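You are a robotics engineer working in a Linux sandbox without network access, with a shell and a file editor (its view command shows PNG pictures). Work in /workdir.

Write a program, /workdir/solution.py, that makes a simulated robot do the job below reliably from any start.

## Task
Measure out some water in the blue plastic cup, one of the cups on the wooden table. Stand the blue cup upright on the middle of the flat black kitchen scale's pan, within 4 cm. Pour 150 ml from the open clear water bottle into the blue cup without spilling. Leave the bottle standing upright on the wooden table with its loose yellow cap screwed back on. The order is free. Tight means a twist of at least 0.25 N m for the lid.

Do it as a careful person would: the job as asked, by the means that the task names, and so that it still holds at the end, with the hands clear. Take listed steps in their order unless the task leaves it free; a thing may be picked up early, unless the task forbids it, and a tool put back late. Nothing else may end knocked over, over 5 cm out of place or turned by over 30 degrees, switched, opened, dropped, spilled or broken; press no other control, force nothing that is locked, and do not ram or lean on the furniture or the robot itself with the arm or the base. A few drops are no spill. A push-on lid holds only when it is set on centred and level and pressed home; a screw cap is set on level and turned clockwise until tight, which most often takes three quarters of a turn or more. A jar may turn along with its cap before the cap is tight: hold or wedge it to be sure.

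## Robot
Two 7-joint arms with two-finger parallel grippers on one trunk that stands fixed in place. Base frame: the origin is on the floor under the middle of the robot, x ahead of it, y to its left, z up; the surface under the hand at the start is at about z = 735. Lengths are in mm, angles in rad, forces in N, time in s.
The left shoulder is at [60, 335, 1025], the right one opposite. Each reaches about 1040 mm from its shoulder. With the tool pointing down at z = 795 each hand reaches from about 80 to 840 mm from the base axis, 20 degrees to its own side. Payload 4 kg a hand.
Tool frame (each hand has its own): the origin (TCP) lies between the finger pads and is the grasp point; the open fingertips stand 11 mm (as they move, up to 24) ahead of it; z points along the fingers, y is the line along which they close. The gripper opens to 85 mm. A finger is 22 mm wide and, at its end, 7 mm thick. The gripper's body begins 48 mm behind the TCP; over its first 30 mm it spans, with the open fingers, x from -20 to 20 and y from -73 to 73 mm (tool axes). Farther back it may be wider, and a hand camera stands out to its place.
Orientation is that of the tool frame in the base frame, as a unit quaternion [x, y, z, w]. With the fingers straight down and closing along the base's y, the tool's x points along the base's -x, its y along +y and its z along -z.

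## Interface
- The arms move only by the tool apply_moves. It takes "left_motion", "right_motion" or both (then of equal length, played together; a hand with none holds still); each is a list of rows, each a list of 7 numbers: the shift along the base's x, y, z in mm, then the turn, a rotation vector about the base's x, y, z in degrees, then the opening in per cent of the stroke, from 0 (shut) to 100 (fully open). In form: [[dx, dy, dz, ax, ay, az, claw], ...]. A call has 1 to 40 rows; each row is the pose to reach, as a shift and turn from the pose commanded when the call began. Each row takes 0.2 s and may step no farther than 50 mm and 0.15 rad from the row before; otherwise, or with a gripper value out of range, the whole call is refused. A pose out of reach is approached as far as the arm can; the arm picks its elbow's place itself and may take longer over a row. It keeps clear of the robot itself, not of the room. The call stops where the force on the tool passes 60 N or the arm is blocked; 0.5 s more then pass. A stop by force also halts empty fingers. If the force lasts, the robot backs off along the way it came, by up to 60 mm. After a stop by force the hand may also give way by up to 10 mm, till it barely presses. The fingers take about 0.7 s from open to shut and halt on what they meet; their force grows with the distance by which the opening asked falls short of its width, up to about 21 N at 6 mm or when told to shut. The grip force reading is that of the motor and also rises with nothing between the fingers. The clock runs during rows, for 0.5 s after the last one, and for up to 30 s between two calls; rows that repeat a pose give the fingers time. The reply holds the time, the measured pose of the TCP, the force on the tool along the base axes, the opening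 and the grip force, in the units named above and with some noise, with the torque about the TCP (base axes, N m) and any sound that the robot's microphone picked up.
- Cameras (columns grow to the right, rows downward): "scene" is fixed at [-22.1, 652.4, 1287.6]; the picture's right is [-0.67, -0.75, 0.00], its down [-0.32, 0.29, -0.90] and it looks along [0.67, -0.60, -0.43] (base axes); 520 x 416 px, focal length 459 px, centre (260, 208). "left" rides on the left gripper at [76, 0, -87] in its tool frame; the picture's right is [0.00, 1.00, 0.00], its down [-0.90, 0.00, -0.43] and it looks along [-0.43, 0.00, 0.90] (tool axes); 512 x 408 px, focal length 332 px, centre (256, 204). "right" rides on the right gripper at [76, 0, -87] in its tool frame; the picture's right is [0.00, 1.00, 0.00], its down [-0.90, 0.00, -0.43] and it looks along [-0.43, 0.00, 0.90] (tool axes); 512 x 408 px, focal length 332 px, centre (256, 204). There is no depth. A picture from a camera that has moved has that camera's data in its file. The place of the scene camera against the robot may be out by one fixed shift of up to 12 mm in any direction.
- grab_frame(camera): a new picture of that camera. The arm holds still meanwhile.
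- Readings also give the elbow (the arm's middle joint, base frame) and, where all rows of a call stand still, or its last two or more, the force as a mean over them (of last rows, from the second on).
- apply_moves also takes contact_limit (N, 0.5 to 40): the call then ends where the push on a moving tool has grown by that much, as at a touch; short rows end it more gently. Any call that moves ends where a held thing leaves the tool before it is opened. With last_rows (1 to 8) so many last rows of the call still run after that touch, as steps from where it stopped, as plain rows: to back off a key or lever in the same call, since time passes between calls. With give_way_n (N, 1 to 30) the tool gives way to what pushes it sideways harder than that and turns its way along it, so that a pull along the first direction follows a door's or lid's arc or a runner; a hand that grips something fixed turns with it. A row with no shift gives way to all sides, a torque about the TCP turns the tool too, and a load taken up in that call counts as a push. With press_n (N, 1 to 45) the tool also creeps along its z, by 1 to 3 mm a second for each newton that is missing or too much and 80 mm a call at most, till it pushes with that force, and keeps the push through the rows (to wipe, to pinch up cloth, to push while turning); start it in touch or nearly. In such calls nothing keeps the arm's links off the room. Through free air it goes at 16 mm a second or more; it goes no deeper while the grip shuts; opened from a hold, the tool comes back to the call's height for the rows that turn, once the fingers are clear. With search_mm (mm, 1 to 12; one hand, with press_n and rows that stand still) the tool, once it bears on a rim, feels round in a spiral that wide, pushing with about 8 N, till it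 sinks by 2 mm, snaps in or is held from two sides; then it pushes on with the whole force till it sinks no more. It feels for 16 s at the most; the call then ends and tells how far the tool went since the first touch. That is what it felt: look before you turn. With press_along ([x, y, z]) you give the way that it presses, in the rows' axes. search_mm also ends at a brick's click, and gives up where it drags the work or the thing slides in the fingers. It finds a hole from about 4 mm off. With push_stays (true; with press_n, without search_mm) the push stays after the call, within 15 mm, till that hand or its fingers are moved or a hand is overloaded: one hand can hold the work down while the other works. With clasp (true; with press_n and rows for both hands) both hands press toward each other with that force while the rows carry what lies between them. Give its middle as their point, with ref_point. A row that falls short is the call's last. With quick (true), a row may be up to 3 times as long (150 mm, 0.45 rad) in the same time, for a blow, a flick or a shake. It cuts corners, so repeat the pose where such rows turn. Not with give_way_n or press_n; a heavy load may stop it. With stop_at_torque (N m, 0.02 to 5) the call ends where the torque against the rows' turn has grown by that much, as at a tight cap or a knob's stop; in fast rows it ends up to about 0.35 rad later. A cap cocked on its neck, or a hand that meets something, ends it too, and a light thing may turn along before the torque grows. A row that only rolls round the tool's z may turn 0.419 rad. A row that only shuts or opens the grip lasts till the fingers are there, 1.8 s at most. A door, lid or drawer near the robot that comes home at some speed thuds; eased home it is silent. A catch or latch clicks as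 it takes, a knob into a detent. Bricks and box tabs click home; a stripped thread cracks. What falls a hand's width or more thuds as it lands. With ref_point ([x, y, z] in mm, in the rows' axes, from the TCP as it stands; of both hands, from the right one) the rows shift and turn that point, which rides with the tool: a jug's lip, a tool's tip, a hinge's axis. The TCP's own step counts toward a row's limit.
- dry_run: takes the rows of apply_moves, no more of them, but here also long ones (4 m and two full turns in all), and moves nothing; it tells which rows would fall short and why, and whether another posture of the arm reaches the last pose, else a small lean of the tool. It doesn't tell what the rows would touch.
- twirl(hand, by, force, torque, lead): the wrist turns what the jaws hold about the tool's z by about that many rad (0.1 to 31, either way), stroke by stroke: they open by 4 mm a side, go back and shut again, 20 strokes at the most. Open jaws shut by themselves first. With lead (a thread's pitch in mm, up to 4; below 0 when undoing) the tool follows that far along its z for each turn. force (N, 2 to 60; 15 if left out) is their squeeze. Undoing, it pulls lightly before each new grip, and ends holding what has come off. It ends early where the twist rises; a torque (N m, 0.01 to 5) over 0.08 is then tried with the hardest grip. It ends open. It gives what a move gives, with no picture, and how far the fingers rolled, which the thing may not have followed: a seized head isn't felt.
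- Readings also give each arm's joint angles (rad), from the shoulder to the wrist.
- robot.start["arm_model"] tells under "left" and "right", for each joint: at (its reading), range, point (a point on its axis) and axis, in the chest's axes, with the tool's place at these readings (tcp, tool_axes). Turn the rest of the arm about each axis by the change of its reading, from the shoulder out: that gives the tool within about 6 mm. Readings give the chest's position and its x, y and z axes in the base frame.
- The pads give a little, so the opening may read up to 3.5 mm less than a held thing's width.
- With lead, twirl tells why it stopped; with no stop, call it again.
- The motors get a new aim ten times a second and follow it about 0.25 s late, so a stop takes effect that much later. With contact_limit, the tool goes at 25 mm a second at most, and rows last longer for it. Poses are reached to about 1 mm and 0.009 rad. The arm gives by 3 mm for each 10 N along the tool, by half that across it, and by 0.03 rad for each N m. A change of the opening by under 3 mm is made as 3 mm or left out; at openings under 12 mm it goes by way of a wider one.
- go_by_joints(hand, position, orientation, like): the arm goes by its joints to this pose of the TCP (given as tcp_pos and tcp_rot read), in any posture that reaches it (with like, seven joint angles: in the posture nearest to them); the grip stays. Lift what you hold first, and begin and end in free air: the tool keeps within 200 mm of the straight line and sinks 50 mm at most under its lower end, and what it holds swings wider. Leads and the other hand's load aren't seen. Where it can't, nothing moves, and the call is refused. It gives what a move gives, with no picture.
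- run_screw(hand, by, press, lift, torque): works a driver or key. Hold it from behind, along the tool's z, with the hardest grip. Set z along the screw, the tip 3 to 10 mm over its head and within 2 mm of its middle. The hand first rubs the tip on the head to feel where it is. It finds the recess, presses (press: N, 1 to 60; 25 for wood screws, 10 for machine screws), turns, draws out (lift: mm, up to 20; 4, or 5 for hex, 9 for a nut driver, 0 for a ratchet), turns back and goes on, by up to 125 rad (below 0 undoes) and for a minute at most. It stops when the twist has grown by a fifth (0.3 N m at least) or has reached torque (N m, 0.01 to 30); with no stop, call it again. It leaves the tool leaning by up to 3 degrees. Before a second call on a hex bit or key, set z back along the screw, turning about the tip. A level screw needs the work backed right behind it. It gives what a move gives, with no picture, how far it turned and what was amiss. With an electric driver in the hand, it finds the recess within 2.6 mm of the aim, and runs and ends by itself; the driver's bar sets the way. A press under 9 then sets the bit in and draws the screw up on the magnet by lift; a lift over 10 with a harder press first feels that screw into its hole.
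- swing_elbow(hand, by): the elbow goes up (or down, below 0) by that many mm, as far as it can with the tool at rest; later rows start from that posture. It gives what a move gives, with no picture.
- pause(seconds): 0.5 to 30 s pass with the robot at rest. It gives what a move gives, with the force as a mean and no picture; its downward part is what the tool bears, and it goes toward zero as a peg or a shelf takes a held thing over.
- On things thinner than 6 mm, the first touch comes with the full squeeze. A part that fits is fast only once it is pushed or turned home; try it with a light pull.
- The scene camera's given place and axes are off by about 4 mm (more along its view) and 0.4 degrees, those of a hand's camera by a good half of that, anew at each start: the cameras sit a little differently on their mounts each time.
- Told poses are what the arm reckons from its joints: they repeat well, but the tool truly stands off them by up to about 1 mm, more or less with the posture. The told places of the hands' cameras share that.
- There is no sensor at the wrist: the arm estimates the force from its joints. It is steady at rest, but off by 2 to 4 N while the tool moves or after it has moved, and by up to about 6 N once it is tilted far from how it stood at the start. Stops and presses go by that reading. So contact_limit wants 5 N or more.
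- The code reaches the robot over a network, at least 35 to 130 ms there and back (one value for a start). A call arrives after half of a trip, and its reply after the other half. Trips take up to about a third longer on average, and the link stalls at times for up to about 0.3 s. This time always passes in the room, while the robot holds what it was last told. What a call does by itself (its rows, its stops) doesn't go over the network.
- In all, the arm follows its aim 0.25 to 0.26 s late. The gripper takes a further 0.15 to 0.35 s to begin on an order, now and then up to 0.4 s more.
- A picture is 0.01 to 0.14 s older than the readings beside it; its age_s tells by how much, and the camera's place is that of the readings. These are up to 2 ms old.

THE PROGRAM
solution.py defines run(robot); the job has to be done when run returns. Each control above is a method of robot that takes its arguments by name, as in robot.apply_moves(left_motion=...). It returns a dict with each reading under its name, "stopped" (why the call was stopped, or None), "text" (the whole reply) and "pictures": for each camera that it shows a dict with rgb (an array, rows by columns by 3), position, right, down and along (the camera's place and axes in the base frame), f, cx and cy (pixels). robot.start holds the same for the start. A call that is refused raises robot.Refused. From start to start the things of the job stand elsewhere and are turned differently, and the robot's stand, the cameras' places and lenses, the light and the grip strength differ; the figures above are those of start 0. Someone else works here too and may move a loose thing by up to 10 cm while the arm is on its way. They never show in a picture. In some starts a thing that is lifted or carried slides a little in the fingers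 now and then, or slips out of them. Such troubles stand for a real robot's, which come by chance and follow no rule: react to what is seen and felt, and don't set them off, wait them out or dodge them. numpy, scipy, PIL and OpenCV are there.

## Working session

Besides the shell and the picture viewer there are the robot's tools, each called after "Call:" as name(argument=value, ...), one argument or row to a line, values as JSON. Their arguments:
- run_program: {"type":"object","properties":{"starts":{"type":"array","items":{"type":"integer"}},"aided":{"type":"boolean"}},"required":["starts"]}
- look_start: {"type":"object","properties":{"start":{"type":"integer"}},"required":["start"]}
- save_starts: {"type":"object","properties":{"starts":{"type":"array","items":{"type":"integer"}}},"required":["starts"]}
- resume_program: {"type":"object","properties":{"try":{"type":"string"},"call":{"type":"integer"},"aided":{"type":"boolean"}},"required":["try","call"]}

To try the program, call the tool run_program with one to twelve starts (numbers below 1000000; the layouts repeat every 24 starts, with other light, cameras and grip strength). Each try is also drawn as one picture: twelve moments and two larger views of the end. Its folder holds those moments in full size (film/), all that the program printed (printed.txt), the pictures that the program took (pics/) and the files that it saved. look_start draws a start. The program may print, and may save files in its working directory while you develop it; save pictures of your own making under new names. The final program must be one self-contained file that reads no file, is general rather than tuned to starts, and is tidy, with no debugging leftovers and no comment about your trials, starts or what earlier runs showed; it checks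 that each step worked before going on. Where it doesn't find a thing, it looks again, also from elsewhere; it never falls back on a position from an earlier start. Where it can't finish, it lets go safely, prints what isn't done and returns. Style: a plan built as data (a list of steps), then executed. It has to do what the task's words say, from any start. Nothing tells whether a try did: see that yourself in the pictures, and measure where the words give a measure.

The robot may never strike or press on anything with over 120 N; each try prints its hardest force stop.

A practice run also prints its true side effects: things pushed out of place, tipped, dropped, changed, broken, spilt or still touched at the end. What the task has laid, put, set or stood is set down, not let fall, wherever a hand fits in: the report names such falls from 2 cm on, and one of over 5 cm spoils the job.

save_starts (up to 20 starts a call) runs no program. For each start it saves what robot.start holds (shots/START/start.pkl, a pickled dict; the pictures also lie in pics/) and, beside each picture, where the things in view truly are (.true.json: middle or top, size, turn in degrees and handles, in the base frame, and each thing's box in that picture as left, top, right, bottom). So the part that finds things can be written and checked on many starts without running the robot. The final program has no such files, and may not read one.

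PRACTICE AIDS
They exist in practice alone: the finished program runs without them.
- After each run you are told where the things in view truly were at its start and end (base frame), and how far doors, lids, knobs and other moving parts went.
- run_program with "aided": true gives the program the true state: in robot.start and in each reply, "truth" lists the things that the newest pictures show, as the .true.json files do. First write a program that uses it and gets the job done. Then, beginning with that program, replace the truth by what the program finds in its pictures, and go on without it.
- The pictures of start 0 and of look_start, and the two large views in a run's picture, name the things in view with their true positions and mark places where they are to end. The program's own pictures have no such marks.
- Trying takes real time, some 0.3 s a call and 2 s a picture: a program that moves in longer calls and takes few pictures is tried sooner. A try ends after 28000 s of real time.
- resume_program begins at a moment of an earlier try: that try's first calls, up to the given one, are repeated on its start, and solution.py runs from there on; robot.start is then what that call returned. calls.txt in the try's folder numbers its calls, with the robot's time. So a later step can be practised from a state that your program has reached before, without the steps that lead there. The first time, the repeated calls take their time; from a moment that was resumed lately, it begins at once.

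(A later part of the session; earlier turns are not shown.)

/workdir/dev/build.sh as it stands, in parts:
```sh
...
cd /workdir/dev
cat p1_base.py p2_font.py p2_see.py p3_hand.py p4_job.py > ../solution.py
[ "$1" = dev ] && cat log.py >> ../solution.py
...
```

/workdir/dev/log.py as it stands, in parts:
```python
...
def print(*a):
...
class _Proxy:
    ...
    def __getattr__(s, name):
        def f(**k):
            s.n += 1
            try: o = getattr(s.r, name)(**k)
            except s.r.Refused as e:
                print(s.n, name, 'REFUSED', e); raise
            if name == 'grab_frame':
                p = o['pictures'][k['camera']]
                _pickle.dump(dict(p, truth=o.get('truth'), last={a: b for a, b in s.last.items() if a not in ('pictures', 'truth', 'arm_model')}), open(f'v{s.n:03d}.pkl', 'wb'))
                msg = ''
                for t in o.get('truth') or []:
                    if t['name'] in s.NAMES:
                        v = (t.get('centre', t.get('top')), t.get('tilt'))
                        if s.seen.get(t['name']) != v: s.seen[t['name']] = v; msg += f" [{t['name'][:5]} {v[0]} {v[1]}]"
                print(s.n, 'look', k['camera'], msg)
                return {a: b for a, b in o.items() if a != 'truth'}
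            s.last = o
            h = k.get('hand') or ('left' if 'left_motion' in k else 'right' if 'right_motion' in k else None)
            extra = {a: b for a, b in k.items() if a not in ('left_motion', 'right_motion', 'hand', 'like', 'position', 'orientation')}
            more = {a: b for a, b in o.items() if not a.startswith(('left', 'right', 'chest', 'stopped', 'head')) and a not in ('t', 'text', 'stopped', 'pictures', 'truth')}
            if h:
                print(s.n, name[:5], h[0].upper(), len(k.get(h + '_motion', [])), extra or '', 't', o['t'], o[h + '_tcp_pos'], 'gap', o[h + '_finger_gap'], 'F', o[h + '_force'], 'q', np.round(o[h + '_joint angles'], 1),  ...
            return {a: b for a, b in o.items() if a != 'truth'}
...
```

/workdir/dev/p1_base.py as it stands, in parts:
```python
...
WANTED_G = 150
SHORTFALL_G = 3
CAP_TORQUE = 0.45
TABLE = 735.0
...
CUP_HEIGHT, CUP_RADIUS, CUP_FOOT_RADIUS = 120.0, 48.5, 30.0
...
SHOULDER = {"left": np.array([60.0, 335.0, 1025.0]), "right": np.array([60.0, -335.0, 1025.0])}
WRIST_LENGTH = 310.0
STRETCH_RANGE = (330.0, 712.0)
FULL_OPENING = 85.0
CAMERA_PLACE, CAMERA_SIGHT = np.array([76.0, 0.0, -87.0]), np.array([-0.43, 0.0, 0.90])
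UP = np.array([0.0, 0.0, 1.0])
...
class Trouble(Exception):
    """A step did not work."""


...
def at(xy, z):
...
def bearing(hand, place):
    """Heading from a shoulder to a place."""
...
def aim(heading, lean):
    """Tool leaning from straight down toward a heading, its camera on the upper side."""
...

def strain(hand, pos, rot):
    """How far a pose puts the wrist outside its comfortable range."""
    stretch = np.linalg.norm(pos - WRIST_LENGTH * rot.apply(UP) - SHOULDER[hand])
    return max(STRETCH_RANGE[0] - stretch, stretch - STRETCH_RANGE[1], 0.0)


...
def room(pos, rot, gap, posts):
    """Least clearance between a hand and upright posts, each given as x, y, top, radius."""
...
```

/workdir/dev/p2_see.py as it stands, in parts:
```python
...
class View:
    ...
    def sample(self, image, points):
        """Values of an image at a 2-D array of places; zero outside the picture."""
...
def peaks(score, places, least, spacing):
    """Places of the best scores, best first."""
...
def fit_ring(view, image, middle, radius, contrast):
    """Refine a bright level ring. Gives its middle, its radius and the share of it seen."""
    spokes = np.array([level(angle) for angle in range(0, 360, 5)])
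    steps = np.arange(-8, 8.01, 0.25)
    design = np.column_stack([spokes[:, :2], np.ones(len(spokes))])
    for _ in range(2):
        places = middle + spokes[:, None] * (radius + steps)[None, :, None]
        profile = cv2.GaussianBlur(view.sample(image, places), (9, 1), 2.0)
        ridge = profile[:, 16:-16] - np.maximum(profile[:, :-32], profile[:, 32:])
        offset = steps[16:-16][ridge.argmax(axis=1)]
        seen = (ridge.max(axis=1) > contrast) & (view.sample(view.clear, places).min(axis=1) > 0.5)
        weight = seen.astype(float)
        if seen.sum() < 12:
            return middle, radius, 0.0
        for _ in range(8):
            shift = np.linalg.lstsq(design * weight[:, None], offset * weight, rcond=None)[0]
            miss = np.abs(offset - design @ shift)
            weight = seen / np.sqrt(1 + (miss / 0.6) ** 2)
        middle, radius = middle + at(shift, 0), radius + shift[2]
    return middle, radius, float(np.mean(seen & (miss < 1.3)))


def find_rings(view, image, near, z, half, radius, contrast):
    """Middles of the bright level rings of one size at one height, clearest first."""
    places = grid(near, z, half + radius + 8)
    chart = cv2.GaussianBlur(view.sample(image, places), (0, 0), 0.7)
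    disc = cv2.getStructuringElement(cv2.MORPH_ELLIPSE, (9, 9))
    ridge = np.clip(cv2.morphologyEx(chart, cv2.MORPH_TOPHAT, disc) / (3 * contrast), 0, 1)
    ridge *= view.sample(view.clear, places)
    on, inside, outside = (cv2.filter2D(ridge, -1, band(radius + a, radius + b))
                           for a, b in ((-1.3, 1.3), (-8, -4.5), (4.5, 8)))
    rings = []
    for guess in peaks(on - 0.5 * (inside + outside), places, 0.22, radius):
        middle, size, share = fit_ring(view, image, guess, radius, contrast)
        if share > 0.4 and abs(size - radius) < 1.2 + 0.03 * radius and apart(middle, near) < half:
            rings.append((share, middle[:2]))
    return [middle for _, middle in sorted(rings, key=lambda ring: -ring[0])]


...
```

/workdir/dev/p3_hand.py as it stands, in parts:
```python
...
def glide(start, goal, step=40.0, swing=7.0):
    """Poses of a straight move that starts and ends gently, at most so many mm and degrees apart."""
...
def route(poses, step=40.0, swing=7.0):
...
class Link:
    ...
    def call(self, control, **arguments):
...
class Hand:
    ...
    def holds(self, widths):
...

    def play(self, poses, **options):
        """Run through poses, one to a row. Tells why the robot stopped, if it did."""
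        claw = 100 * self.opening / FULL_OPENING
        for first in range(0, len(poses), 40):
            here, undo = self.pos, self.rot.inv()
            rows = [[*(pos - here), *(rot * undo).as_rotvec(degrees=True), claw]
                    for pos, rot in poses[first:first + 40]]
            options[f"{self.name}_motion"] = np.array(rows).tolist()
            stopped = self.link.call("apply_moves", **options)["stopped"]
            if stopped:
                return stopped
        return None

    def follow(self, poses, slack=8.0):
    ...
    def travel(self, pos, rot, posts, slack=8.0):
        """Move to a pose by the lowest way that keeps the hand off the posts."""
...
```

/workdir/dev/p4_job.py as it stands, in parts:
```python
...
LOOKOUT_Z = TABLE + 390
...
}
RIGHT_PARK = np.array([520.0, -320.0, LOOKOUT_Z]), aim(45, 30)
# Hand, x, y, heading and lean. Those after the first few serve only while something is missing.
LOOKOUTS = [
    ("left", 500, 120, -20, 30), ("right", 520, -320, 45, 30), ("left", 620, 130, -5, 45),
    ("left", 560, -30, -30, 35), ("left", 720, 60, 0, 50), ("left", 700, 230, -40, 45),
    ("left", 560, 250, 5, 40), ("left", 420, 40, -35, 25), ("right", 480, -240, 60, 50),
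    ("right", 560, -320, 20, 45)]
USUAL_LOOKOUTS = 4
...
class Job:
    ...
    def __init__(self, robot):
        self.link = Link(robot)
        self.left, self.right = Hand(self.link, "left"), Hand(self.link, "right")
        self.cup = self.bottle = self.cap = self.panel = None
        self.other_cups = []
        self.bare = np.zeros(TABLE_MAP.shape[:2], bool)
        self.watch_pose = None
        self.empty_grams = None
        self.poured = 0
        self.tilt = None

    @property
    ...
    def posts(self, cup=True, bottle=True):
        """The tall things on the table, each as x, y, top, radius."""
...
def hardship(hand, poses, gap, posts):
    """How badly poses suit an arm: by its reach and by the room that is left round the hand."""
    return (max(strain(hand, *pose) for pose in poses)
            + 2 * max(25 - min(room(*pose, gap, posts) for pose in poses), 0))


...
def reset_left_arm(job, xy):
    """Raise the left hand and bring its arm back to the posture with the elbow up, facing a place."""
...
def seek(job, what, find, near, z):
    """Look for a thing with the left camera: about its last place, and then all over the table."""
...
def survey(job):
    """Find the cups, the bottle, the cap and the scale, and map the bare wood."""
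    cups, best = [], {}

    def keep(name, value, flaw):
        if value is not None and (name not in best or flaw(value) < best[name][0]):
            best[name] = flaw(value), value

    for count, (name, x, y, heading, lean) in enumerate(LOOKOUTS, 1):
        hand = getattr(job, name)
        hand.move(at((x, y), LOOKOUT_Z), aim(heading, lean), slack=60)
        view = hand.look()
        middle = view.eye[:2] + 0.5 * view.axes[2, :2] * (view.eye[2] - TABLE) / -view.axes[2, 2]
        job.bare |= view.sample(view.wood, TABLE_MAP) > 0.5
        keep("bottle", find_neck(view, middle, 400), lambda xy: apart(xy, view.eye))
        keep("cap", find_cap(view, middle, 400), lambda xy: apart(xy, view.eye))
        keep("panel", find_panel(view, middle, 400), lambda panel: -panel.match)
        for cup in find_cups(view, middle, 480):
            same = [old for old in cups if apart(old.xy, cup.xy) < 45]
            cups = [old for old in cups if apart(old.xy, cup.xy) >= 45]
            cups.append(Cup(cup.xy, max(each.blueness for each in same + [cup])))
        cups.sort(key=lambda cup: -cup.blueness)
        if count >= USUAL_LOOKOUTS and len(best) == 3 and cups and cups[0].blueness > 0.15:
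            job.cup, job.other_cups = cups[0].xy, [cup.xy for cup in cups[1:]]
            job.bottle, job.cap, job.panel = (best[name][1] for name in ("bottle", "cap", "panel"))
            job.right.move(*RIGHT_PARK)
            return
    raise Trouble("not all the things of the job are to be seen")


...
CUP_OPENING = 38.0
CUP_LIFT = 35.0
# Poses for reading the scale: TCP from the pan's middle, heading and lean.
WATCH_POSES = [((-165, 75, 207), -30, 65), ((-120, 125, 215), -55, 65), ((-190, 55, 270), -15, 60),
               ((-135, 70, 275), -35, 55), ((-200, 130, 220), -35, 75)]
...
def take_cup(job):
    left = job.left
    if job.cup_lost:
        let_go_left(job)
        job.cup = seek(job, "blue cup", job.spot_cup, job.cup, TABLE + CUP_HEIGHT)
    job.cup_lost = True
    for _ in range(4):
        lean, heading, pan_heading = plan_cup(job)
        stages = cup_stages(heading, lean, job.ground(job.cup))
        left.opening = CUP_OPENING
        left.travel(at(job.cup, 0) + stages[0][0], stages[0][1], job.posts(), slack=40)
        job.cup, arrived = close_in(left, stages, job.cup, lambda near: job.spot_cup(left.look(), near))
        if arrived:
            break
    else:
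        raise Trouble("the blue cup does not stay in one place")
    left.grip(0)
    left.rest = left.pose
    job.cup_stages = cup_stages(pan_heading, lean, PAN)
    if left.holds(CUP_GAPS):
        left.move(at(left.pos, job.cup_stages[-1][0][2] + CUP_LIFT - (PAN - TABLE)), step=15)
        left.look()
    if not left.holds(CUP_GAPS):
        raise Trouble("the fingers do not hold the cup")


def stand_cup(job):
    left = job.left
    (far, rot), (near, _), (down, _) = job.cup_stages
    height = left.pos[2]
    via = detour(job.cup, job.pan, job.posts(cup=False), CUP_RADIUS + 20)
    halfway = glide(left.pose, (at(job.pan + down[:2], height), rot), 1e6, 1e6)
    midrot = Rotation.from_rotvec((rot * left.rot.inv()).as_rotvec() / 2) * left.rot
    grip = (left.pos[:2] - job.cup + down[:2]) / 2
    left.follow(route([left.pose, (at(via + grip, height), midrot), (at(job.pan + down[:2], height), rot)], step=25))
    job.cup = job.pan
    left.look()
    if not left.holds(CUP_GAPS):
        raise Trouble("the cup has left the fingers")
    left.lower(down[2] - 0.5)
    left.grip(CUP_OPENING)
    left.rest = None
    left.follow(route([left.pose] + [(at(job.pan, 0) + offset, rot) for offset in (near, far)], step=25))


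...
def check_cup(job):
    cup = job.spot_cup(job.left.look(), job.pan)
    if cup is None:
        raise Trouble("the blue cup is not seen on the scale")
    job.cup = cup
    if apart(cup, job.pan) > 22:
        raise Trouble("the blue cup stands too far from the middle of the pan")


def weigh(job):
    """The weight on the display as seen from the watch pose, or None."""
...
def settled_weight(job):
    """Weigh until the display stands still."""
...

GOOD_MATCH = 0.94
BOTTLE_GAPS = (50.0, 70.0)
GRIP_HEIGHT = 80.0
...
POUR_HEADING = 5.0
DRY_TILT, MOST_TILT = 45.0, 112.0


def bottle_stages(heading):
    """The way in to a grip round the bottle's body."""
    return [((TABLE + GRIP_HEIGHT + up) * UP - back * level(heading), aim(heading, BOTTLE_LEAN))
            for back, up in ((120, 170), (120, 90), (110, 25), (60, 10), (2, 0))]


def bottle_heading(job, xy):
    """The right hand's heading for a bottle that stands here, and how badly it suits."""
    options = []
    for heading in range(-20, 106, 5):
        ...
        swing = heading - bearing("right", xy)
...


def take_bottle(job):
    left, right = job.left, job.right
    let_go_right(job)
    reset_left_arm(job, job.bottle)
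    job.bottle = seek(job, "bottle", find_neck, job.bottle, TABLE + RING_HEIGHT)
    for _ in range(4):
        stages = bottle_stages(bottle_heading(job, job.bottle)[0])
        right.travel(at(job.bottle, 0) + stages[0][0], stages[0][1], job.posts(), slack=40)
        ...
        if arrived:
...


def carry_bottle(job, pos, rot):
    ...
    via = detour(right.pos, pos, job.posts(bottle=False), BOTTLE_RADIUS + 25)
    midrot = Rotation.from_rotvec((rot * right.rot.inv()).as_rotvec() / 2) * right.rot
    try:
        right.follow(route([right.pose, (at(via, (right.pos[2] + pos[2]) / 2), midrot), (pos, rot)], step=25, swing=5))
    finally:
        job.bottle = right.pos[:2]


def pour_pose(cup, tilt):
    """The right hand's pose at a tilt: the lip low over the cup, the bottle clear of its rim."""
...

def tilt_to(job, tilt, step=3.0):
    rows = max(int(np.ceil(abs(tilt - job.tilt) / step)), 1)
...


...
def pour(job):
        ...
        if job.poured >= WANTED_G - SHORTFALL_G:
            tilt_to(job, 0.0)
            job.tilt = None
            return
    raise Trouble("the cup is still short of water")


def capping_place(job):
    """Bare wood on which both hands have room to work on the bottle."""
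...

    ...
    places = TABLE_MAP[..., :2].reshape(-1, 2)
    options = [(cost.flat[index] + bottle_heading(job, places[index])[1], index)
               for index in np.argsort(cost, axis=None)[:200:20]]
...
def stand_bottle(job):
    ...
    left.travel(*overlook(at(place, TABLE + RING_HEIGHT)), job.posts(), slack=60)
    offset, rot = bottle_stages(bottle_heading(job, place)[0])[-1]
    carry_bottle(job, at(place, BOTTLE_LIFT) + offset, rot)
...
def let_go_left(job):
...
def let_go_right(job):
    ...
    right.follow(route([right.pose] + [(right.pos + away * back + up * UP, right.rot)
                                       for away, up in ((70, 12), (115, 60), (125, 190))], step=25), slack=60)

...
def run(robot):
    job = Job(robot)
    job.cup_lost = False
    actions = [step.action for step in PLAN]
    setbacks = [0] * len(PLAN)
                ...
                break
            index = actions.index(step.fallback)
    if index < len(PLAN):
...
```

```bash
cd /workdir/dev; cp p4_job.py p4_old.txt; python3 - <<'E'
import re
def sub(f,a,b,n=1):
    s=open(f).read(); assert s.count(a)>=1,(f,a); assert n!=1 or s.count(a)==1,(f,a,s.count(a)); open(f,'w').write(s.replace(a,b))
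# base
sub('p1_base.py','SHORTFALL_G = 3','SHORTFALL_G = 4')
sub('p1_base.py','STRETCH_RANGE = (330.0, 712.0)\n','STRETCHES, STRAINS = [200, 255, 330, 712, 725, 925], [300, 22, 0, 0, 13, 1000]\n')
sub('p1_base.py','''    """How far a pose puts the wrist outside its comfortable range."""
    stretch = np.linalg.norm(pos - WRIST_LENGTH * rot.apply(UP) - SHOULDER[hand])
    return max(STRETCH_RANGE[0] - stretch, stretch - STRETCH_RANGE[1], 0.0)''',
'''    """How badly a pose folds or stretches the arm, by the wrist's distance from the shoulder."""
    return np.interp(np.linalg.norm(pos - WRIST_LENGTH * rot.apply(UP) - SHOULDER[hand]), STRETCHES, STRAINS)''')
sub('p1_base.py','''    """A step did not work."""
''','''    """A step did not work. It may name the action from which to begin again."""

    def __init__(self, reason, fallback=None):
        super().__init__(reason)
        self.fallback = fallback
''')
sub('p1_base.py','''def strain(''','''def halfway(first, second):
    return Rotation.from_rotvec((second * first.inv()).as_rotvec() / 2) * first


def strain(''')
# see
sub('p2_see.py','''    """Refine a bright level ring. Gives its middle, its radius and the share of it seen."""''',
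'''    """Refine a bright level ring. Gives its middle, its radius and how much of it is borne out."""''')
sub('p2_see.py','''        seen = (ridge.max(axis=1) > contrast) & (view.sample(view.clear, places).min(axis=1) > 0.5)
''','''        in_view = view.sample(view.clear, places).min(axis=1) > 0.5
        seen = in_view & (ridge.max(axis=1) > contrast)
''')
sub('p2_see.py','''float(np.mean(seen & (miss < 1.3)))''','''np.mean(seen & (miss < 1.3)) / np.clip(1.5 * in_view.mean(), 0.6, 1)''')
sub('p2_see.py','''    for guess in peaks(on - 0.5 * (inside + outside), places, 0.22, radius):''','''    for guess in peaks(on - 0.5 * (inside + outside), places, 0.22, radius) + [at(near, z)]:''')
# hand
sub('p3_hand.py','''    def play(self, poses, **options):
        """Run through poses, one to a row. Tells why the robot stopped, if it did."""
        claw = 100 * self.opening / FULL_OPENING
        for first in range(0, len(poses), 40):
            here, undo = self.pos, self.rot.inv()
            rows = [[*(pos - here), *(rot * undo).as_rotvec(degrees=True), claw]
                    for pos, rot in poses[first:first + 40]]
            options[f"{self.name}_motion"] = np.array(rows).tolist()
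            stopped = self.link.call("apply_moves", **options)["stopped"]
''','''    def motion(self, poses):
        """Poses as the rows of a call."""
        here, undo, claw = self.pos, self.rot.inv(), 100 * self.opening / FULL_OPENING
        rows = [[*(pos - here), *(rot * undo).as_rotvec(degrees=True), claw] for pos, rot in poses]
        return {f"{self.name}_motion": np.array(rows).tolist()}

    def reaches(self, poses):
        return not self.link.call("dry_run", **self.motion(poses)).get(f"{self.name} hand would fall short")

    def play(self, poses, **options):
        """Run through poses, one to a row. Tells why the robot stopped, if it did."""
        for first in range(0, len(poses), 40):
            stopped = self.link.call("apply_moves", **self.motion(poses[first:first + 40]), **options)["stopped"]
''')
f='p4_job.py'
sub(f,'''RIGHT_PARK = np.array([520.0, -320.0, LOOKOUT_Z]), aim(45, 30)''','''RIGHT_PARK = np.array([510.0, -335.0, LOOKOUT_Z]), aim(45, 30)''')
sub(f,'''    ("left", 500, 120, -20, 30), ("right", 520, -320, 45, 30), ("left", 620, 130, -5, 45),
    ("left", 560, -30, -30, 35), ("left", 720, 60, 0, 50), ("left", 700, 230, -40, 45),
    ("left", 560, 250, 5, 40), ("left", 420, 40, -35, 25), ("right", 480, -240, 60, 50),
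    ("right", 560, -320, 20, 45)]''','''    ("left", 500, 120, -20, 30), ("right", 510, -335, 45, 30), ("left", 560, -30, -30, 35),
    ("left", 620, 130, -5, 45), ("right", 540, -190, 62, 62), ("right", 560, -330, 20, 45),
    ("left", 560, -20, 25, 50), ("left", 720, 60, 0, 50), ("left", 700, 230, -40, 45),
    ("left", 560, 250, 5, 40), ("left", 420, 40, -35, 25)]''')
sub(f,'''        self.watch_pose = None
        self.empty_grams = None
        self.poured = 0
        self.tilt = None
''','''        self.pan_stages = self.watch_pose = self.empty_grams = self.cap_in_hand = None
        self.poured = 0
        self.tilt = None  # of the bottle, while it is held beside the cup
        self.brink = DRY_TILT  # the tilt up to which the water has been poured off
''')
sub(f,'''    return (max(strain(hand, *pose) for pose in poses)
            + 2 * max(25 - min(room(*pose, gap, posts) for pose in poses), 0))''','''    least_room = min(room(*pose, gap, posts) for pose in poses)
    return max(strain(hand, *pose) for pose in poses) + np.interp(least_room, [-60, 5, 25], [1340, 40, 0])''')
sub(f,'''        if count >= USUAL_LOOKOUTS and len(best) == 3 and cups and cups[0].blueness > 0.15:''','''        blue_enough = 0.15 if count < len(LOOKOUTS) else 0.03
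        if count >= USUAL_LOOKOUTS and len(best) == 3 and cups and cups[0].blueness > blue_enough:''')
sub(f,'''    if job.cup_lost:
        let_go_left(job)
        job.cup = seek(job, "blue cup", job.spot_cup, job.cup, TABLE + CUP_HEIGHT)
    job.cup_lost = True
''','''    let_go_left(job)
    let_go_right(job)
    reset_left_arm(job, job.cup)
    job.cup = seek(job, "blue cup", job.spot_cup, job.cup, TABLE + CUP_HEIGHT)
''')
sub(f,'job.cup_stages','job.pan_stages',0)
sub(f,'''    halfway = glide(left.pose, (at(job.pan + down[:2], height), rot), 1e6, 1e6)
    midrot = Rotation.from_rotvec((rot * left.rot.inv()).as_rotvec() / 2) * left.rot
    grip = (left.pos[:2] - job.cup + down[:2]) / 2
    left.follow(route([left.pose, (at(via + grip, height), midrot), (at(job.pan + down[:2], height), rot)], step=25))
''','''    grip = (left.pos[:2] - job.cup + down[:2]) / 2
    left.follow(route([left.pose, (at(via + grip, height), halfway(left.rot, rot)),
                       (at(job.pan + down[:2], height), rot)], step=25))
''')
sub(f,'''    midrot = Rotation.from_rotvec((rot * right.rot.inv()).as_rotvec() / 2) * right.rot
    try:
        right.follow(route([right.pose, (at(via, (right.pos[2] + pos[2]) / 2), midrot), (pos, rot)], step=25, swing=5))
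''','''    midway = at(via, (right.pos[2] + pos[2]) / 2), halfway(right.rot, rot)
    try:
        right.follow(route([right.pose, midway, (pos, rot)], step=25, swing=5))
''')
sub(f,'''        raise Trouble("the blue cup is not seen on the scale")''','''        raise Trouble("the blue cup is not seen on the scale", take_cup)''')
sub(f,'''from the middle of the pan")''','''from the middle of the pan", take_cup)''')
sub(f,'GOOD_MATCH = 0.94\n','')
sub(f,'CUP_LIFT = 35.0\n','CUP_LIFT = 35.0\nGOOD_MATCH = 0.94\n')
sub(f,'''((120, 170), (120, 90), (110, 25), (60, 10), (2, 0))]''','''((78, 180), (74, 130), (68, 85), (60, 45), (42, 14), (2, 0))]''')
a=open(f).read(); i=a.index('def bottle_heading'); j=a.index('def take_bottle')
a=a[:i]+'''def bottle_headings(job, xy):
    """The right hand's headings for a bottle that stands here, each with its hardship, best first."""
    options = []
    for heading in range(-20, 121, 5):
        poses = [(at(xy, 0) + offset, rot) for offset, rot in bottle_stages(heading)[2:]]
        swing = heading - bearing("right", xy)
        options.append((hardship("right", poses, FULL_OPENING, job.posts(bottle=False))
                        + 0.1 * abs(swing) + 3 * max(-10 - swing, 0), heading))
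    return sorted(options)


def plan_bottle(job):
    """The best way in to the bottle that the arm can follow."""
    plans = [bottle_stages(heading) for _, heading in bottle_headings(job, job.bottle)[:4]]
    for stages in plans:
        if job.right.reaches([(at(job.bottle, 0) + offset, rot) for offset, rot in stages]):
            return stages
    return plans[0]


'''+a[j:]
open(f,'w').write(a)
sub(f,'stages = bottle_stages(bottle_heading(job, job.bottle)[0])','stages = plan_bottle(job)')
sub(f,'bottle_heading(job, places[index])[1]','bottle_headings(job, places[index])[0][0]')
sub(f,'bottle_stages(bottle_heading(job, place)[0])','bottle_stages(bottle_headings(job, place)[0][1])')
a=open(f).read(); i=a.index('def tilt_to'); j=a.index('def capping_place')
a=a[:i]+'''def tilt_through(job, tilts):
    job.tilt = tilts[-1]
    job.right.follow([pour_pose(job.cup, tilt) for tilt in tilts])


def tilt_to(job, tilt, step=3.0):
    rows = max(int(np.ceil(abs(tilt - job.tilt) / step)), 1)
    tilt_through(job, np.linspace(job.tilt, tilt, rows + 1)[1:])


def trickle(job):
    """Tilt the bottle by the display, ever more slowly, until the weight is about made up."""
    tilt_to(job, job.brink - 2)
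    grams, flow, clock = job.empty_grams + job.poured, 0.0, job.link.readings["t"]
    period, running = 1.0, False
    while job.tilt < MOST_TILT:
        missing = job.empty_grams + WANTED_G - grams
        if missing <= flow * (period / 2 + 0.2) or (flow < 1.5 and missing <= DASH_G):
            return
        running |= flow > 1.5
        wanted = np.clip(missing / 4, 4, 12)
        step = np.clip(0.08 * (wanted - flow) + flow * period / 22, -1.0, 1.0) if running else 2.0
        tilt_to(job, job.tilt + step)
        reading, now = weigh(job), job.link.readings["t"]
        print(f"      tilt {job.tilt:.1f} g {reading} flow {flow:.1f}")
        if reading is None or not grams - 6 < reading < grams + 50:
            return
        period = now - clock
        flow = max(reading - grams, 0) / period
        grams, clock = reading, now
    raise Trouble("the bottle has run dry", stand_bottle)


def add_water(job):
    """Pour what is missing: much as a stream, little as a short dash."""
    if WANTED_G - job.poured > DASH_G:
        try:
            trickle(job)
        finally:
            job.brink = job.tilt
            tilt_to(job, job.tilt - 12, step=6)
    else:
        job.brink += 0.5
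        tilt_to(job, job.brink - 6)
        tilt_through(job, job.brink - np.array([3, 1, 0, 0, 0, 0, 4, 8]))
    job.poured = settled_weight(job) - job.empty_grams
    print(f"{job.poured} g of water are in the cup")


def pour(job):
    if job.poured >= WANTED_G - SHORTFALL_G:
        return
    carry_bottle(job, *pour_pose(job.cup, 0))
    job.tilt = 0.0
    job.left.travel(*job.watch_pose, job.posts(bottle=False), slack=20)
    job.poured = settled_weight(job) - job.empty_grams
    check_cup(job)
    for _ in range(15):
        if not job.right.holds(BOTTLE_GAPS):
            raise Trouble("the bottle has left the fingers")
        if job.poured >= WANTED_G - SHORTFALL_G:
            tilt_to(job, 0.0)
            job.tilt = None
            return
        add_water(job)
    raise Trouble("the cup is still short of water")


'''+a[j:]
open(f,'w').write(a)
sub(f,'DRY_TILT, MOST_TILT = 45.0, 112.0\n','DRY_TILT, MOST_TILT = 45.0, 112.0\nDASH_G = 12\n')
sub(f,'''    left, right = job.left, job.right
    place = capping_place(job)
''','''    left, right = job.left, job.right
    if job.tilt is not None:
        tilt_to(job, 0.0)
        job.tilt = None
    place = capping_place(job)
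''')
sub(f,'''            tilt_to(job, 0.0)
            job.tilt = None
            return
        add_water''','''            return
        add_water''')
sub(f,'((70, 12), (115, 60), (125, 190))','((45, 14), (66, 60), (80, 190))')
sub(f,'''    job.cup_lost = False
''','')
sub(f,'index = actions.index(step.fallback)','index = actions.index(trouble.fallback or step.fallback)')
sub('log.py',"""            s.last = o
""","""            if name == 'dry_run':
                print(s.n, 'dry', o['text'][:200]); return o
            s.last = o
""")
E
./build.sh dev; python3 tv.py | cut -c1-200 | head -50
```

```text
1247 ../solution.py
0 r cups [(4, -0.4, ''), (7, -0.32, '')] neck [2.4 4.1] cap - pan ('[3.5 2.9]', 0, 0, 0.96) 1.9
0 l cups [(6, -0.28, ''), (7, 0.6, 'B')] neck [-4.7  5. ] cap [-3.8  3.2] pan None 1.8
1 r cups [(4, -0.31, '')] neck [1.8 5.3] cap [2.1 3.4] pan ('[2.  3.1]', 0, 0, 0.96) 1.9
1 l cups [(4, -0.24, ''), (5, 0.58, 'B')] neck [-2.4  1.6] cap [-2.8  1.1] pan None 1.6
2 r cups [(6, -0.36, '')] neck - cap [-4.8 -0.8] pan ('[-7.  -1.5]', 0, 0, 0.97) 1.9
2 l cups [(4, 0.48, 'B'), (2, -0.12, '')] neck [-0.7  0.5] cap [-2.  -0.2] pan None 1.7
3 r cups [(5, -0.36, '')] neck [-0.3  1.3] cap - pan ('[-3.   1.9]', 0, 0, 0.97) 1.7
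3 l cups [(1, -0.27, ''), (1, 0.63, 'B')] neck - cap [ 0.9 -1.2] pan ('[ 0.2 -0.6]', 0, 0, 0.95) 1.8
4 r cups [(4, -0.36, '')] neck [2.6 2.9] cap [2.8 4.7] pan ('[1.5 3.5]', 0, 0, 0.96) 2.1
5 r cups [(2, -0.39, '')] neck [-1.3  1.3] cap - pan ('[-2.2 -0.1]', 0, 0, 0.97) 1.8
6 r cups [(3, -0.36, '')] neck [2.7 1.1] cap [4.1 1.4] pan ('[2.5 0.4]', 0, 0, 0.96) 1.9
7 r cups [(2, -0.42, '')] neck [ 2.2 -1.2] cap - pan ('[-0.4 -1.5]', 0, 0, 0.96) 1.6
7 l cups [(2, -0.31, '')] neck - cap [-1.9 -3. ] pan None 1.7
8 r cups [(2, -0.43, '')] neck [0.6 1.8] cap [1.9 1.3] pan ('[-0.5 -0.4]', 0, 0, 0.97) 1.8
9 r cups [(8, -0.36, '')] neck [-4.2 -3.6] cap [-5.  -4.1] pan ('[-6. -4.]', 0, 0, 0.96) 2.0
9 l cups [(2, -0.34, ''), (2, 0.57, 'B')] neck [ 1.4 -2.2] cap [ 1.7 -1.1] pan None 1.7
10 r cups [(7, -0.39, '')] neck [-1.1  3.5] cap [-1.2  4.3] pan None 2.3
10 l cups [(5, -0.32, '')] neck - cap [ 3.6 -0.7] pan None 1.7
11 r cups [(4, -0.41, '')] neck [5.6 2.1] cap [4.1 2.1] pan None 2.1
12 r cups [(7, -0.41, '')] neck [9.  2.9] cap [6.2 5. ] pan None 2.3
12 l cups [(2, -0.33, '')] neck - cap [-0.8  0.2] pan None 2.2
13 r cups [(1, -0.37, '')] neck [0.4 1.3] cap [0.4 0.9] pan None 2.6
14 r cups [(4, -0.32, '')] neck [0.5 3. ] cap [1.  1.7] pan ('[1. 1.]', 0, 0, 0.95) 2.4
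14 l cups [(6, -0.26, '')] neck [-2.8  2.3] cap [-3.6  0.7] pan None 1.8
15 r cups [(4, -0.41, ''), (2, -0.35, '')] neck [1.7 2. ] cap [1.7 1.8] pan None 1.9
16 r cups [] neck [ 2.8 -3. ] cap [ 2.5 -3.8] pan ('[ 0.6 -6.7]', -1, 0, 0.88) 1.6
16 l cups [(5, -0.32, ''), (7, 0.55, 'B')] neck [-3.4 -0.8] cap [-4.6 -0.6] pan ('[-6.   1.4]', 0, 0, 0.97) 1.8
17 r cups [(3, -0.38, ''), (2, -0.45, '')] neck [-2.3 -1. ] cap [-2.1 -0.2] pan ('[-3.5 -1.3]', 0, 0, 0.95) 1.7
17 l cups [(2, -0.37, '')] neck - cap [-1.6 -1.7] pan ('[-3.  -1.1]', 0, 0, 0.95) 1.4
18 r cups [(1, -0.32, '')] neck [0. 1.] cap [-0.3  1.3] pan ('[-2.5 -0.4]', 0, 0, 0.97) 1.5
18 l cups [(3, -0.33, ''), (4, 0.51, 'B')] neck - cap [ 2.6 -0.3] pan None 1.7
19 r cups [] neck [-0.1 -2.5] cap [-0.8 -3.9] pan ('[-2.  -4.6]', 0, 0, 0.97) 1.6
19 l cups [(6, -0.3, ''), (4, 0.44, 'B')] neck - cap [-4.4  4. ] pan None 1.7
20 r cups [(3, -0.45, ''), (8, -0.35, '')] neck [ 1.5 -3.5] cap [ 3.5 -4.6] pan None 1.8
20 l cups [(2, -0.32, ''), (3, 0.28, 'B')] neck - cap [1.1 1.3] pan ('[-1.   3.5]', 0, 0, 0.98) 1.6
21 r cups [(1, -0.46, ''), (3, -0.38, '')] neck - cap [-1.3  0.8] pan None 1.7
21 l cups [(2, -0.34, ''), (2, 0.47, 'B')] neck - cap [-0.8 -0.1] pan ('[-2.3  4.1]', 2, 0, 0.91) 1.7
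22 r cups [(5, -0.41, ''), (2, -0.34, '')] neck [ 0.9 -0.1] cap [2.  1.1] pan ('[-1.  -2.4]', -1, 0, 0.94) 1.7
22 l cups [(4, -0.33, ''), (6, 0.48, 'B')] neck - cap [-3.2 -1.6] pan None 1.6
23 r cups [(3, -0.38, '')] neck [ 3.4 -3.5] cap [2.2 0.2] pan ('[ 0.9 -3.4]', -1, 0, 0.94) 1.7
```

Call:
run_program(
  starts=[26,44,47,45,46,36,41,29],
  aided=true,
)

```text
start 26: the program ran to its end; ended at 261 s after 192 calls; force stops 0; side effects: none; picture: runs/012_start26/film.png
truly, at the start (base frame, mm): blue plastic cup middle [765.0, 285.0, 795.0], turned -127.0 degrees; kitchen scale pan top [788.0, -20.0, 753.0], turned -90.0 degrees; water bottle middle [550.0, 154.0, 841.0], turned 29.0 degrees; wooden table extension top [714.0, -160.0, 735.0], turned -90.0 degrees; emergency stop button middle [575.0, 588.0, 1090.0], slid to 0.0 (shut 0.0, open 8.0); round file middle [434.0, -214.0, 747.0], turned -78.0 degrees
truly, at the end (base frame, mm): blue plastic cup middle [788.0, -21.0, 813.0], turned -164.0 degrees; kitchen scale pan top [788.0, -20.0, 753.0], turned -90.0 degrees; water bottle middle [530.0, -75.0, 841.0], turned 63.0 degrees; wooden table extension top [714.0, -160.0, 735.0], turned -90.0 degrees; lid middle [530.0, -75.0, 945.0], turned 140.0 degrees; cup marked SCREWS middle [490.0, -430.0, 795.0], turned -90.0 degrees; cup marked SPARE middle [660.0, 150.0, 795.0], turned -90.0 degrees; kitchen scale tare button middle [684.0, -75.0, 754.0], slid to -0.0 (shut 0.0, open 2.0); kitchen scale middle [770.0, -20.0, 744.0], turned -90.0 degrees; circuit board middle [660.0, -350.0, 741.0], turned -90.0 degrees; round file middle [434.0, -214.0, 747.0], turned -78.0 degrees; sponge middle [670.0, -180.0, 751.0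]; angle bracket middle [450.0, 110.0, 750.0], turned -65.0 degrees
truly, parts that move: emergency stop button slides from 0 (shut) to 8 (open) mm: 0 at the start, 0 to 0 on the way, 0 at the end; kitchen scale tare button slides from 0 (shut) to 2 (open) mm: -0 at the start, -0 to -0 on the way, -0 at the end; enable button slides from 0 (shut) to 4 (open) mm: -0 at the start, -0 to -0 on the way, -0 at the end; cabinet mains switch turns from -10 (shut) to 10 (open) degrees: 10 at the start, 10 to 10 on the way, 10 at the end; station power switch turns from -10 (shut) to 10 (open) degrees: -10 at the start, -10 to -10 on the way, -10 at the end; temperature dial turns from 0 (shut) to 270 (open) degrees: 0 at the start, 0 to 0 on the way, 0 at the end
The cap is on the bottle and the cup holds 146 g of water.

start 44: the program ran to its end; ended at 259 s after 181 calls; force stops 0; side effects: none; picture: runs/012_start44/film.png
truly, at the start (base frame, mm): blue plastic cup middle [659.0, 350.0, 795.0], turned -25.0 degrees; kitchen scale pan top [738.0, 30.0, 753.0], turned -90.0 degrees; water bottle middle [539.0, 3.0, 841.0], turned 155.0 degrees; wooden table extension top [664.0, -110.0, 735.0], turned -90.0 degrees; cup marked SPARE middle [610.0, 200.0, 795.0], turned -90.0 degrees; angle bracket middle [400.0, 160.0, 750.0], turned -65.0 degrees; lid middle [500.0, 120.0, 741.0], turned -90.0 degrees; round file middle [384.0, -164.0, 747.0], turned -78.0 degrees; emergency stop button middle [525.0, 638.0, 1090.0], slid to 0.0 (shut 0.0, open 8.0)
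truly, at the end (base frame, mm): blue plastic cup middle [736.0, 27.0, 813.0], turned -71.0 degrees; water bottle middle [570.0, -15.0, 841.0], turned 150.0 degrees; wooden table extension top [664.0, -110.0, 735.0], turned -90.0 degrees; lid middle [570.0, -15.0, 945.0], turned 128.0 degrees; cup marked SCREWS middle [440.0, -380.0, 795.0], turned -90.0 degrees; cup marked SPARE middle [610.0, 200.0, 795.0], turned -90.0 degrees; kitchen scale tare button middle [634.0, -25.0, 754.0], slid to -0.0 (shut 0.0, open 2.0); kitchen scale middle [720.0, 30.0, 744.0], turned -90.0 degrees; circuit board middle [610.0, -300.0, 741.0], turned -90.0 degrees; steel parts dish middle [600.0, -500.0, 757.0], turned -90.0 degrees; sponge middle [620.0, -130.0, 751.0]; soldering iron middle [753.0, -260.0, 784.0], turned -90.0 degrees; angle bracket middle [400.0, 160.0, 750.0], turned -65.0 degrees
truly, parts that move: emergency stop button slides from 0 (shut) to 8 (open) mm: 0 at the start, 0 to 0 on the way, 0 at the end; kitchen scale tare button slides from 0 (shut) to 2 (open) mm: -0 at the start, -0 to -0 on the way, -0 at the end; enable button slides from 0 (shut) to 4 (open) mm: -0 at the start, -0 to -0 on the way, -0 at the end; cabinet mains switch turns from -10 (shut) to 10 (open) degrees: 10 at the start, 10 to 10 on the way, 10 at the end; station power switch turns from -10 (shut) to 10 (open) degrees: -10 at the start, -10 to -10 on the way, -10 at the end; temperature dial turns from 0 (shut) to 270 (open) degrees: 0 at the start, 0 to 0 on the way, 0 at the end
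The cap is on the bottle and the cup holds 154 g of water.

start 47: the program ran to its end; ended at 255 s after 184 calls; force stops 0; side effects: none; picture: runs/012_start47/film.png
truly, at the start (base frame, mm): blue plastic cup middle [849.0, 274.0, 795.0], turned 176.0 degrees; kitchen scale pan top [738.0, -70.0, 753.0], turned -90.0 degrees; water bottle middle [489.0, -291.0, 841.0], turned -115.0 degrees; wooden table extension top [664.0, -210.0, 735.0], turned -90.0 degrees; enable button middle [455.0, 524.0, 853.0], slid to -0.0 (shut 0.0, open 4.0); drive cabinet middle [657.0, 513.0, 905.0], turned -73.0 degrees; taped plastic cup middle [566.0, 694.0, 795.0], turned -90.0 degrees; cabinet mains switch middle [460.0, 523.0, 762.0], turned to 10.0 degrees (shut -10.0, open 10.0); solder spool middle [348.0, 613.0, 750.0], turned -90.0 degrees; cup marked SCREWS middle [440.0, -480.0, 795.0], turned -90.0 degrees; round file middle [384.0, -264.0, 747.0], turned -78.0 degrees; sponge middle [620.0, -230.0, 751.0]; circuit board middle [610.0, -400.0, 741.0], turned -90.0 degrees; parts bag middle [723.0, 725.0, 751.0]; kitchen scale tare button middle [634.0, -125.0, 754.0], slid to -0.0 (shut 0.0, open 2.0)
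truly, at the end (base frame, mm): blue plastic cup middle [738.0, -75.0, 813.0], turned 136.0 degrees; water bottle middle [476.0, -127.0, 841.0], turned -157.0 degrees; wooden table extension top [664.0, -210.0, 735.0], turned -90.0 degrees; lid middle [476.0, -127.0, 945.0], turned 18.0 degrees; cup marked SPARE middle [610.0, 100.0, 795.0], turned -90.0 degrees; cup marked SCREWS middle [440.0, -480.0, 795.0], turned -90.0 degrees; kitchen scale tare button middle [634.0, -125.0, 754.0], slid to -0.0 (shut 0.0, open 2.0); kitchen scale middle [720.0, -70.0, 744.0], turned -90.0 degrees; circuit board middle [610.0, -400.0, 741.0], turned -90.0 degrees; sponge middle [620.0, -230.0, 751.0]; round file middle [384.0, -264.0, 747.0], turned -78.0 degrees; soldering iron middle [753.0, -360.0, 784.0], turned -90.0 degrees; angle bracket middle [400.0, 60.0, 750.0], turned -65.0 degrees
truly, parts that move: enable button slides from 0 (shut) to 4 (open) mm: -0 at the start, -0 to -0 on the way, -0 at the end; cabinet mains switch turns from -10 (shut) to 10 (open) degrees: 10 at the start, 10 to 10 on the way, 10 at the end; kitchen scale tare button slides from 0 (shut) to 2 (open) mm: -0 at the start, -0 to -0 on the way, -0 at the end; station power switch turns from -10 (shut) to 10 (open) degrees: -10 at the start, -10 to -10 on the way, -10 at the end; temperature dial turns from 0 (shut) to 270 (open) degrees: 0 at the start, 0 to 0 on the way, 0 at the end
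The cap is on the bottle and the cup holds 150 g of water.

start 45: the program ran to its end; ended at 246 s after 185 calls; force stops 0; side effects: none; picture: runs/012_start45/film.png
truly, at the start (base frame, mm): blue plastic cup middle [700.0, 350.0, 795.0], turned 33.0 degrees; kitchen scale pan top [788.0, 30.0, 753.0], turned -90.0 degrees; water bottle middle [590.0, -8.0, 841.0], turned -155.0 degrees; wooden table extension top [714.0, -110.0, 735.0], turned -90.0 degrees; round file middle [434.0, -164.0, 747.0], turned -78.0 degrees
truly, at the end (base frame, mm): blue plastic cup middle [785.0, 20.0, 813.0], turned -23.0 degrees; kitchen scale pan top [788.0, 30.0, 753.0], turned -90.0 degrees; water bottle middle [565.0, -31.0, 841.0], turned -145.0 degrees; wooden table extension top [714.0, -110.0, 735.0], turned -90.0 degrees; lid middle [565.0, -31.0, 945.0], turned 123.0 degrees; cup marked SCREWS middle [490.0, -380.0, 795.0], turned -90.0 degrees; cup marked SPARE middle [660.0, 200.0, 795.0], turned -90.0 degrees; kitchen scale tare button middle [684.0, -25.0, 754.0], slid to -0.0 (shut 0.0, open 2.0); kitchen scale middle [770.0, 30.0, 744.0], turned -90.0 degrees; circuit board middle [660.0, -300.0, 741.0], turned -90.0 degrees; sponge middle [670.0, -130.0, 751.0]; steel parts dish middle [650.0, -500.0, 757.0], turned -90.0 degrees; round file middle [434.0, -164.0, 747.0], turned -78.0 degrees; angle bracket middle [450.0, 160.0, 750.0], turned -65.0 degrees
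truly, parts that move: kitchen scale tare button slides from 0 (shut) to 2 (open) mm: -0 at the start, -0 to -0 on the way, -0 at the end; emergency stop button slides from 0 (shut) to 8 (open) mm: 0 at the start, 0 to 0 on the way, 0 at the end; enable button slides from 0 (shut) to 4 (open) mm: -0 at the start, -0 to -0 on the way, -0 at the end; cabinet mains switch turns from -10 (shut) to 10 (open) degrees: 10 at the start, 10 to 10 on the way, 10 at the end; station power switch turns from -10 (shut) to 10 (open) degrees: -10 at the start, -10 to -10 on the way, -10 at the end; temperature dial turns from 0 (shut) to 270 (open) degrees: 0 at the start, 0 to 0 on the way, 0 at the end
The cap is on the bottle and the cup holds 152 g of water.

start 46: the program ran to its end; ended at 252 s after 189 calls; force stops 0; side effects: none; picture: runs/012_start46/film.png
truly, at the start (base frame, mm): blue plastic cup middle [710.0, 254.0, 795.0], turned 95.0 degrees; kitchen scale pan top [788.0, -70.0, 753.0], turned -90.0 degrees; water bottle middle [545.0, -182.0, 841.0], turned 122.0 degrees; wooden table extension top [714.0, -210.0, 735.0], turned -90.0 degrees; emergency stop button middle [575.0, 538.0, 1090.0], slid to 0.0 (shut 0.0, open 8.0); enable button middle [505.0, 524.0, 853.0], slid to -0.0 (shut 0.0, open 4.0); solder spool middle [398.0, 613.0, 750.0], turned -90.0 degrees; cabinet mains switch middle [510.0, 523.0, 762.0], turned to 10.0 degrees (shut -10.0, open 10.0); round file middle [434.0, -264.0, 747.0], turned -78.0 degrees
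truly, at the end (base frame, mm): blue plastic cup middle [788.0, -70.0, 813.0], turned 32.0 degrees; water bottle middle [485.0, -121.0, 841.0], turned 136.0 degrees; wooden table extension top [714.0, -210.0, 735.0], turned -90.0 degrees; lid middle [485.0, -121.0, 945.0], turned 150.0 degrees; cup marked SPARE middle [660.0, 100.0, 795.0], turned -90.0 degrees; cup marked SCREWS middle [490.0, -480.0, 795.0], turned -90.0 degrees; kitchen scale tare button middle [684.0, -125.0, 754.0], slid to -0.0 (shut 0.0, open 2.0); kitchen scale middle [770.0, -70.0, 744.0], turned -90.0 degrees; round file middle [434.0, -264.0, 747.0], turned -78.0 degrees; circuit board middle [660.0, -400.0, 741.0], turned -90.0 degrees; sponge middle [670.0, -230.0, 751.0]; angle bracket middle [450.0, 60.0, 750.0], turned -65.0 degrees
truly, parts that move: emergency stop button slides from 0 (shut) to 8 (open) mm: 0 at the start, 0 to 0 on the way, 0 at the end; enable button slides from 0 (shut) to 4 (open) mm: -0 at the start, -0 to -0 on the way, -0 at the end; cabinet mains switch turns from -10 (shut) to 10 (open) degrees: 10 at the start, 10 to 10 on the way, 10 at the end; kitchen scale tare button slides from 0 (shut) to 2 (open) mm: -0 at the start, -0 to -0 on the way, -0 at the end; station power switch turns from -10 (shut) to 10 (open) degrees: -10 at the start, -10 to -10 on the way, -10 at the end; temperature dial turns from 0 (shut) to 270 (open) degrees: 0 at the start, 0 to 0 on the way, 0 at the end
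The cap is on the bottle and the cup holds 151 g of water.

start 36: the program ran to its end; ended at 252 s after 180 calls; force stops 0; side effects: none; picture: runs/012_start36/film.png
truly, at the start (base frame, mm): blue plastic cup middle [975.0, 256.0, 795.0], turned 169.0 degrees; kitchen scale pan top [838.0, 30.0, 753.0], turned -90.0 degrees; water bottle middle [602.0, -104.0, 841.0], turned 116.0 degrees; wooden table extension top [764.0, -110.0, 735.0], turned -90.0 degrees; round file middle [484.0, -164.0, 747.0], turned -78.0 degrees; angle bracket middle [500.0, 160.0, 750.0], turned -65.0 degrees
truly, at the end (base frame, mm): blue plastic cup middle [841.0, 13.0, 813.0], turned 134.0 degrees; kitchen scale pan top [838.0, 30.0, 753.0], turned -90.0 degrees; water bottle middle [565.0, -27.0, 841.0], turned 125.0 degrees; wooden table extension top [764.0, -110.0, 735.0], turned -90.0 degrees; lid middle [565.0, -27.0, 945.0], turned 31.0 degrees; cup marked SCREWS middle [540.0, -380.0, 795.0], turned -90.0 degrees; cup marked SPARE middle [710.0, 200.0, 795.0], turned -90.0 degrees; kitchen scale tare button middle [734.0, -25.0, 754.0], slid to -0.0 (shut 0.0, open 2.0); kitchen scale middle [820.0, 30.0, 744.0], turned -90.0 degrees; sponge middle [720.0, -130.0, 751.0]; circuit board middle [710.0, -300.0, 741.0], turned -90.0 degrees; round file middle [484.0, -164.0, 747.0], turned -78.0 degrees; angle bracket middle [500.0, 160.0, 750.0], turned -65.0 degrees
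truly, parts that move: kitchen scale tare button slides from 0 (shut) to 2 (open) mm: -0 at the start, -0 to -0 on the way, -0 at the end; station power switch turns from -10 (shut) to 10 (open) degrees: -10 at the start, -10 to -10 on the way, -10 at the end; temperature dial turns from 0 (shut) to 270 (open) degrees: 0 at the start, 0 to 0 on the way, 0 at the end
The cap is on the bottle and the cup holds 151 g of water.

start 41: the program ran to its end; ended at 226 s after 183 calls; force stops 0; side effects: none; picture: runs/012_start41/film.png
truly, at the start (base frame, mm): blue plastic cup middle [944.0, 153.0, 795.0], turned -89.0 degrees; kitchen scale pan top [738.0, -70.0, 753.0], turned -90.0 degrees; water bottle middle [378.0, -78.0, 841.0], turned -73.0 degrees; wooden table extension top [664.0, -210.0, 735.0], turned -90.0 degrees; round file middle [384.0, -264.0, 747.0], turned -78.0 degrees; cup marked SPARE middle [610.0, 100.0, 795.0], turned -90.0 degrees; angle bracket middle [400.0, 60.0, 750.0], turned -65.0 degrees; sponge middle [620.0, -230.0, 751.0]; lid middle [500.0, 20.0, 741.0], turned -90.0 degrees; kitchen scale tare button middle [634.0, -125.0, 754.0], slid to -0.0 (shut 0.0, open 2.0); cup marked SCREWS middle [440.0, -480.0, 795.0], turned -90.0 degrees
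truly, at the end (base frame, mm): blue plastic cup middle [738.0, -83.0, 813.0], turned -130.0 degrees; kitchen scale pan top [738.0, -70.0, 753.0], turned -90.0 degrees; water bottle middle [476.0, -128.0, 841.0], turned -95.0 degrees; wooden table extension top [664.0, -210.0, 735.0], turned -90.0 degrees; lid middle [476.0, -128.0, 945.0], turned 18.0 degrees; cup marked SPARE middle [610.0, 100.0, 795.0], turned -90.0 degrees; cup marked SCREWS middle [440.0, -480.0, 795.0], turned -90.0 degrees; kitchen scale tare button middle [634.0, -125.0, 754.0], slid to -0.0 (shut 0.0, open 2.0); kitchen scale middle [720.0, -70.0, 744.0], turned -90.0 degrees; circuit board middle [610.0, -400.0, 741.0], turned -90.0 degrees; sponge middle [620.0, -230.0, 751.0]; round file middle [384.0, -264.0, 747.0], turned -78.0 degrees; soldering iron middle [753.0, -360.0, 784.0], turned -90.0 degrees; angle bracket middle [400.0, 60.0, 750.0], turned -65.0 degrees
truly, parts that move: kitchen scale tare button slides from 0 (shut) to 2 (open) mm: -0 at the start, -0 to -0 on the way, -0 at the end; station power switch turns from -10 (shut) to 10 (open) degrees: -10 at the start, -10 to -10 on the way, -10 at the end; temperature dial turns from 0 (shut) to 270 (open) degrees: 0 at the start, 0 to 0 on the way, 0 at the end
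The cap is on the bottle and the cup holds 148 g of water.

start 29: the program ran to its end; ended at 233 s after 185 calls; force stops 0; side effects: none; picture: runs/012_start29/film.png
truly, at the start (base frame, mm): blue plastic cup middle [817.0, 175.0, 795.0], turned 81.0 degrees; kitchen scale pan top [738.0, -70.0, 753.0], turned -90.0 degrees; water bottle middle [454.0, -65.0, 841.0], turned 23.0 degrees; wooden table extension top [664.0, -210.0, 735.0], turned -90.0 degrees; emergency stop button middle [525.0, 538.0, 1090.0], slid to 0.0 (shut 0.0, open 8.0); enable button middle [455.0, 524.0, 853.0], slid to -0.0 (shut 0.0, open 4.0); solder spool middle [348.0, 613.0, 750.0], turned -90.0 degrees; cabinet mains switch middle [460.0, 523.0, 762.0], turned to 10.0 degrees (shut -10.0, open 10.0); drive cabinet middle [657.0, 513.0, 905.0], turned -73.0 degrees; round file middle [384.0, -264.0, 747.0], turned -78.0 degrees
truly, at the end (base frame, mm): blue plastic cup middle [737.0, -74.0, 813.0], turned 49.0 degrees; water bottle middle [476.0, -126.0, 841.0], turned 24.0 degrees; wooden table extension top [664.0, -210.0, 735.0], turned -90.0 degrees; lid middle [476.0, -126.0, 945.0], turned 10.0 degrees; cup marked SPARE middle [610.0, 100.0, 795.0], turned -90.0 degrees; cup marked SCREWS middle [440.0, -480.0, 795.0], turned -90.0 degrees; kitchen scale tare button middle [634.0, -125.0, 754.0], slid to -0.0 (shut 0.0, open 2.0); kitchen scale middle [720.0, -70.0, 744.0], turned -90.0 degrees; circuit board middle [610.0, -400.0, 741.0], turned -90.0 degrees; sponge middle [620.0, -230.0, 751.0]; round file middle [384.0, -264.0, 747.0], turned -78.0 degrees; soldering iron middle [753.0, -360.0, 784.0], turned -90.0 degrees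; angle bracket middle [400.0, 60.0, 750.0], turned -65.0 degrees
truly, parts that move: emergency stop button slides from 0 (shut) to 8 (open) mm: 0 at the start, 0 to 0 on the way, 0 at the end; enable button slides from 0 (shut) to 4 (open) mm: -0 at the start, -0 to -0 on the way, -0 at the end; cabinet mains switch turns from -10 (shut) to 10 (open) degrees: 10 at the start, 10 to 10 on the way, 10 at the end; kitchen scale tare button slides from 0 (shut) to 2 (open) mm: -0 at the start, -0 to -0 on the way, -0 at the end; station power switch turns from -10 (shut) to 10 (open) degrees: -10 at the start, -10 to -10 on the way, -10 at the end
The cap is on the bottle and the cup holds 147 g of water.
```

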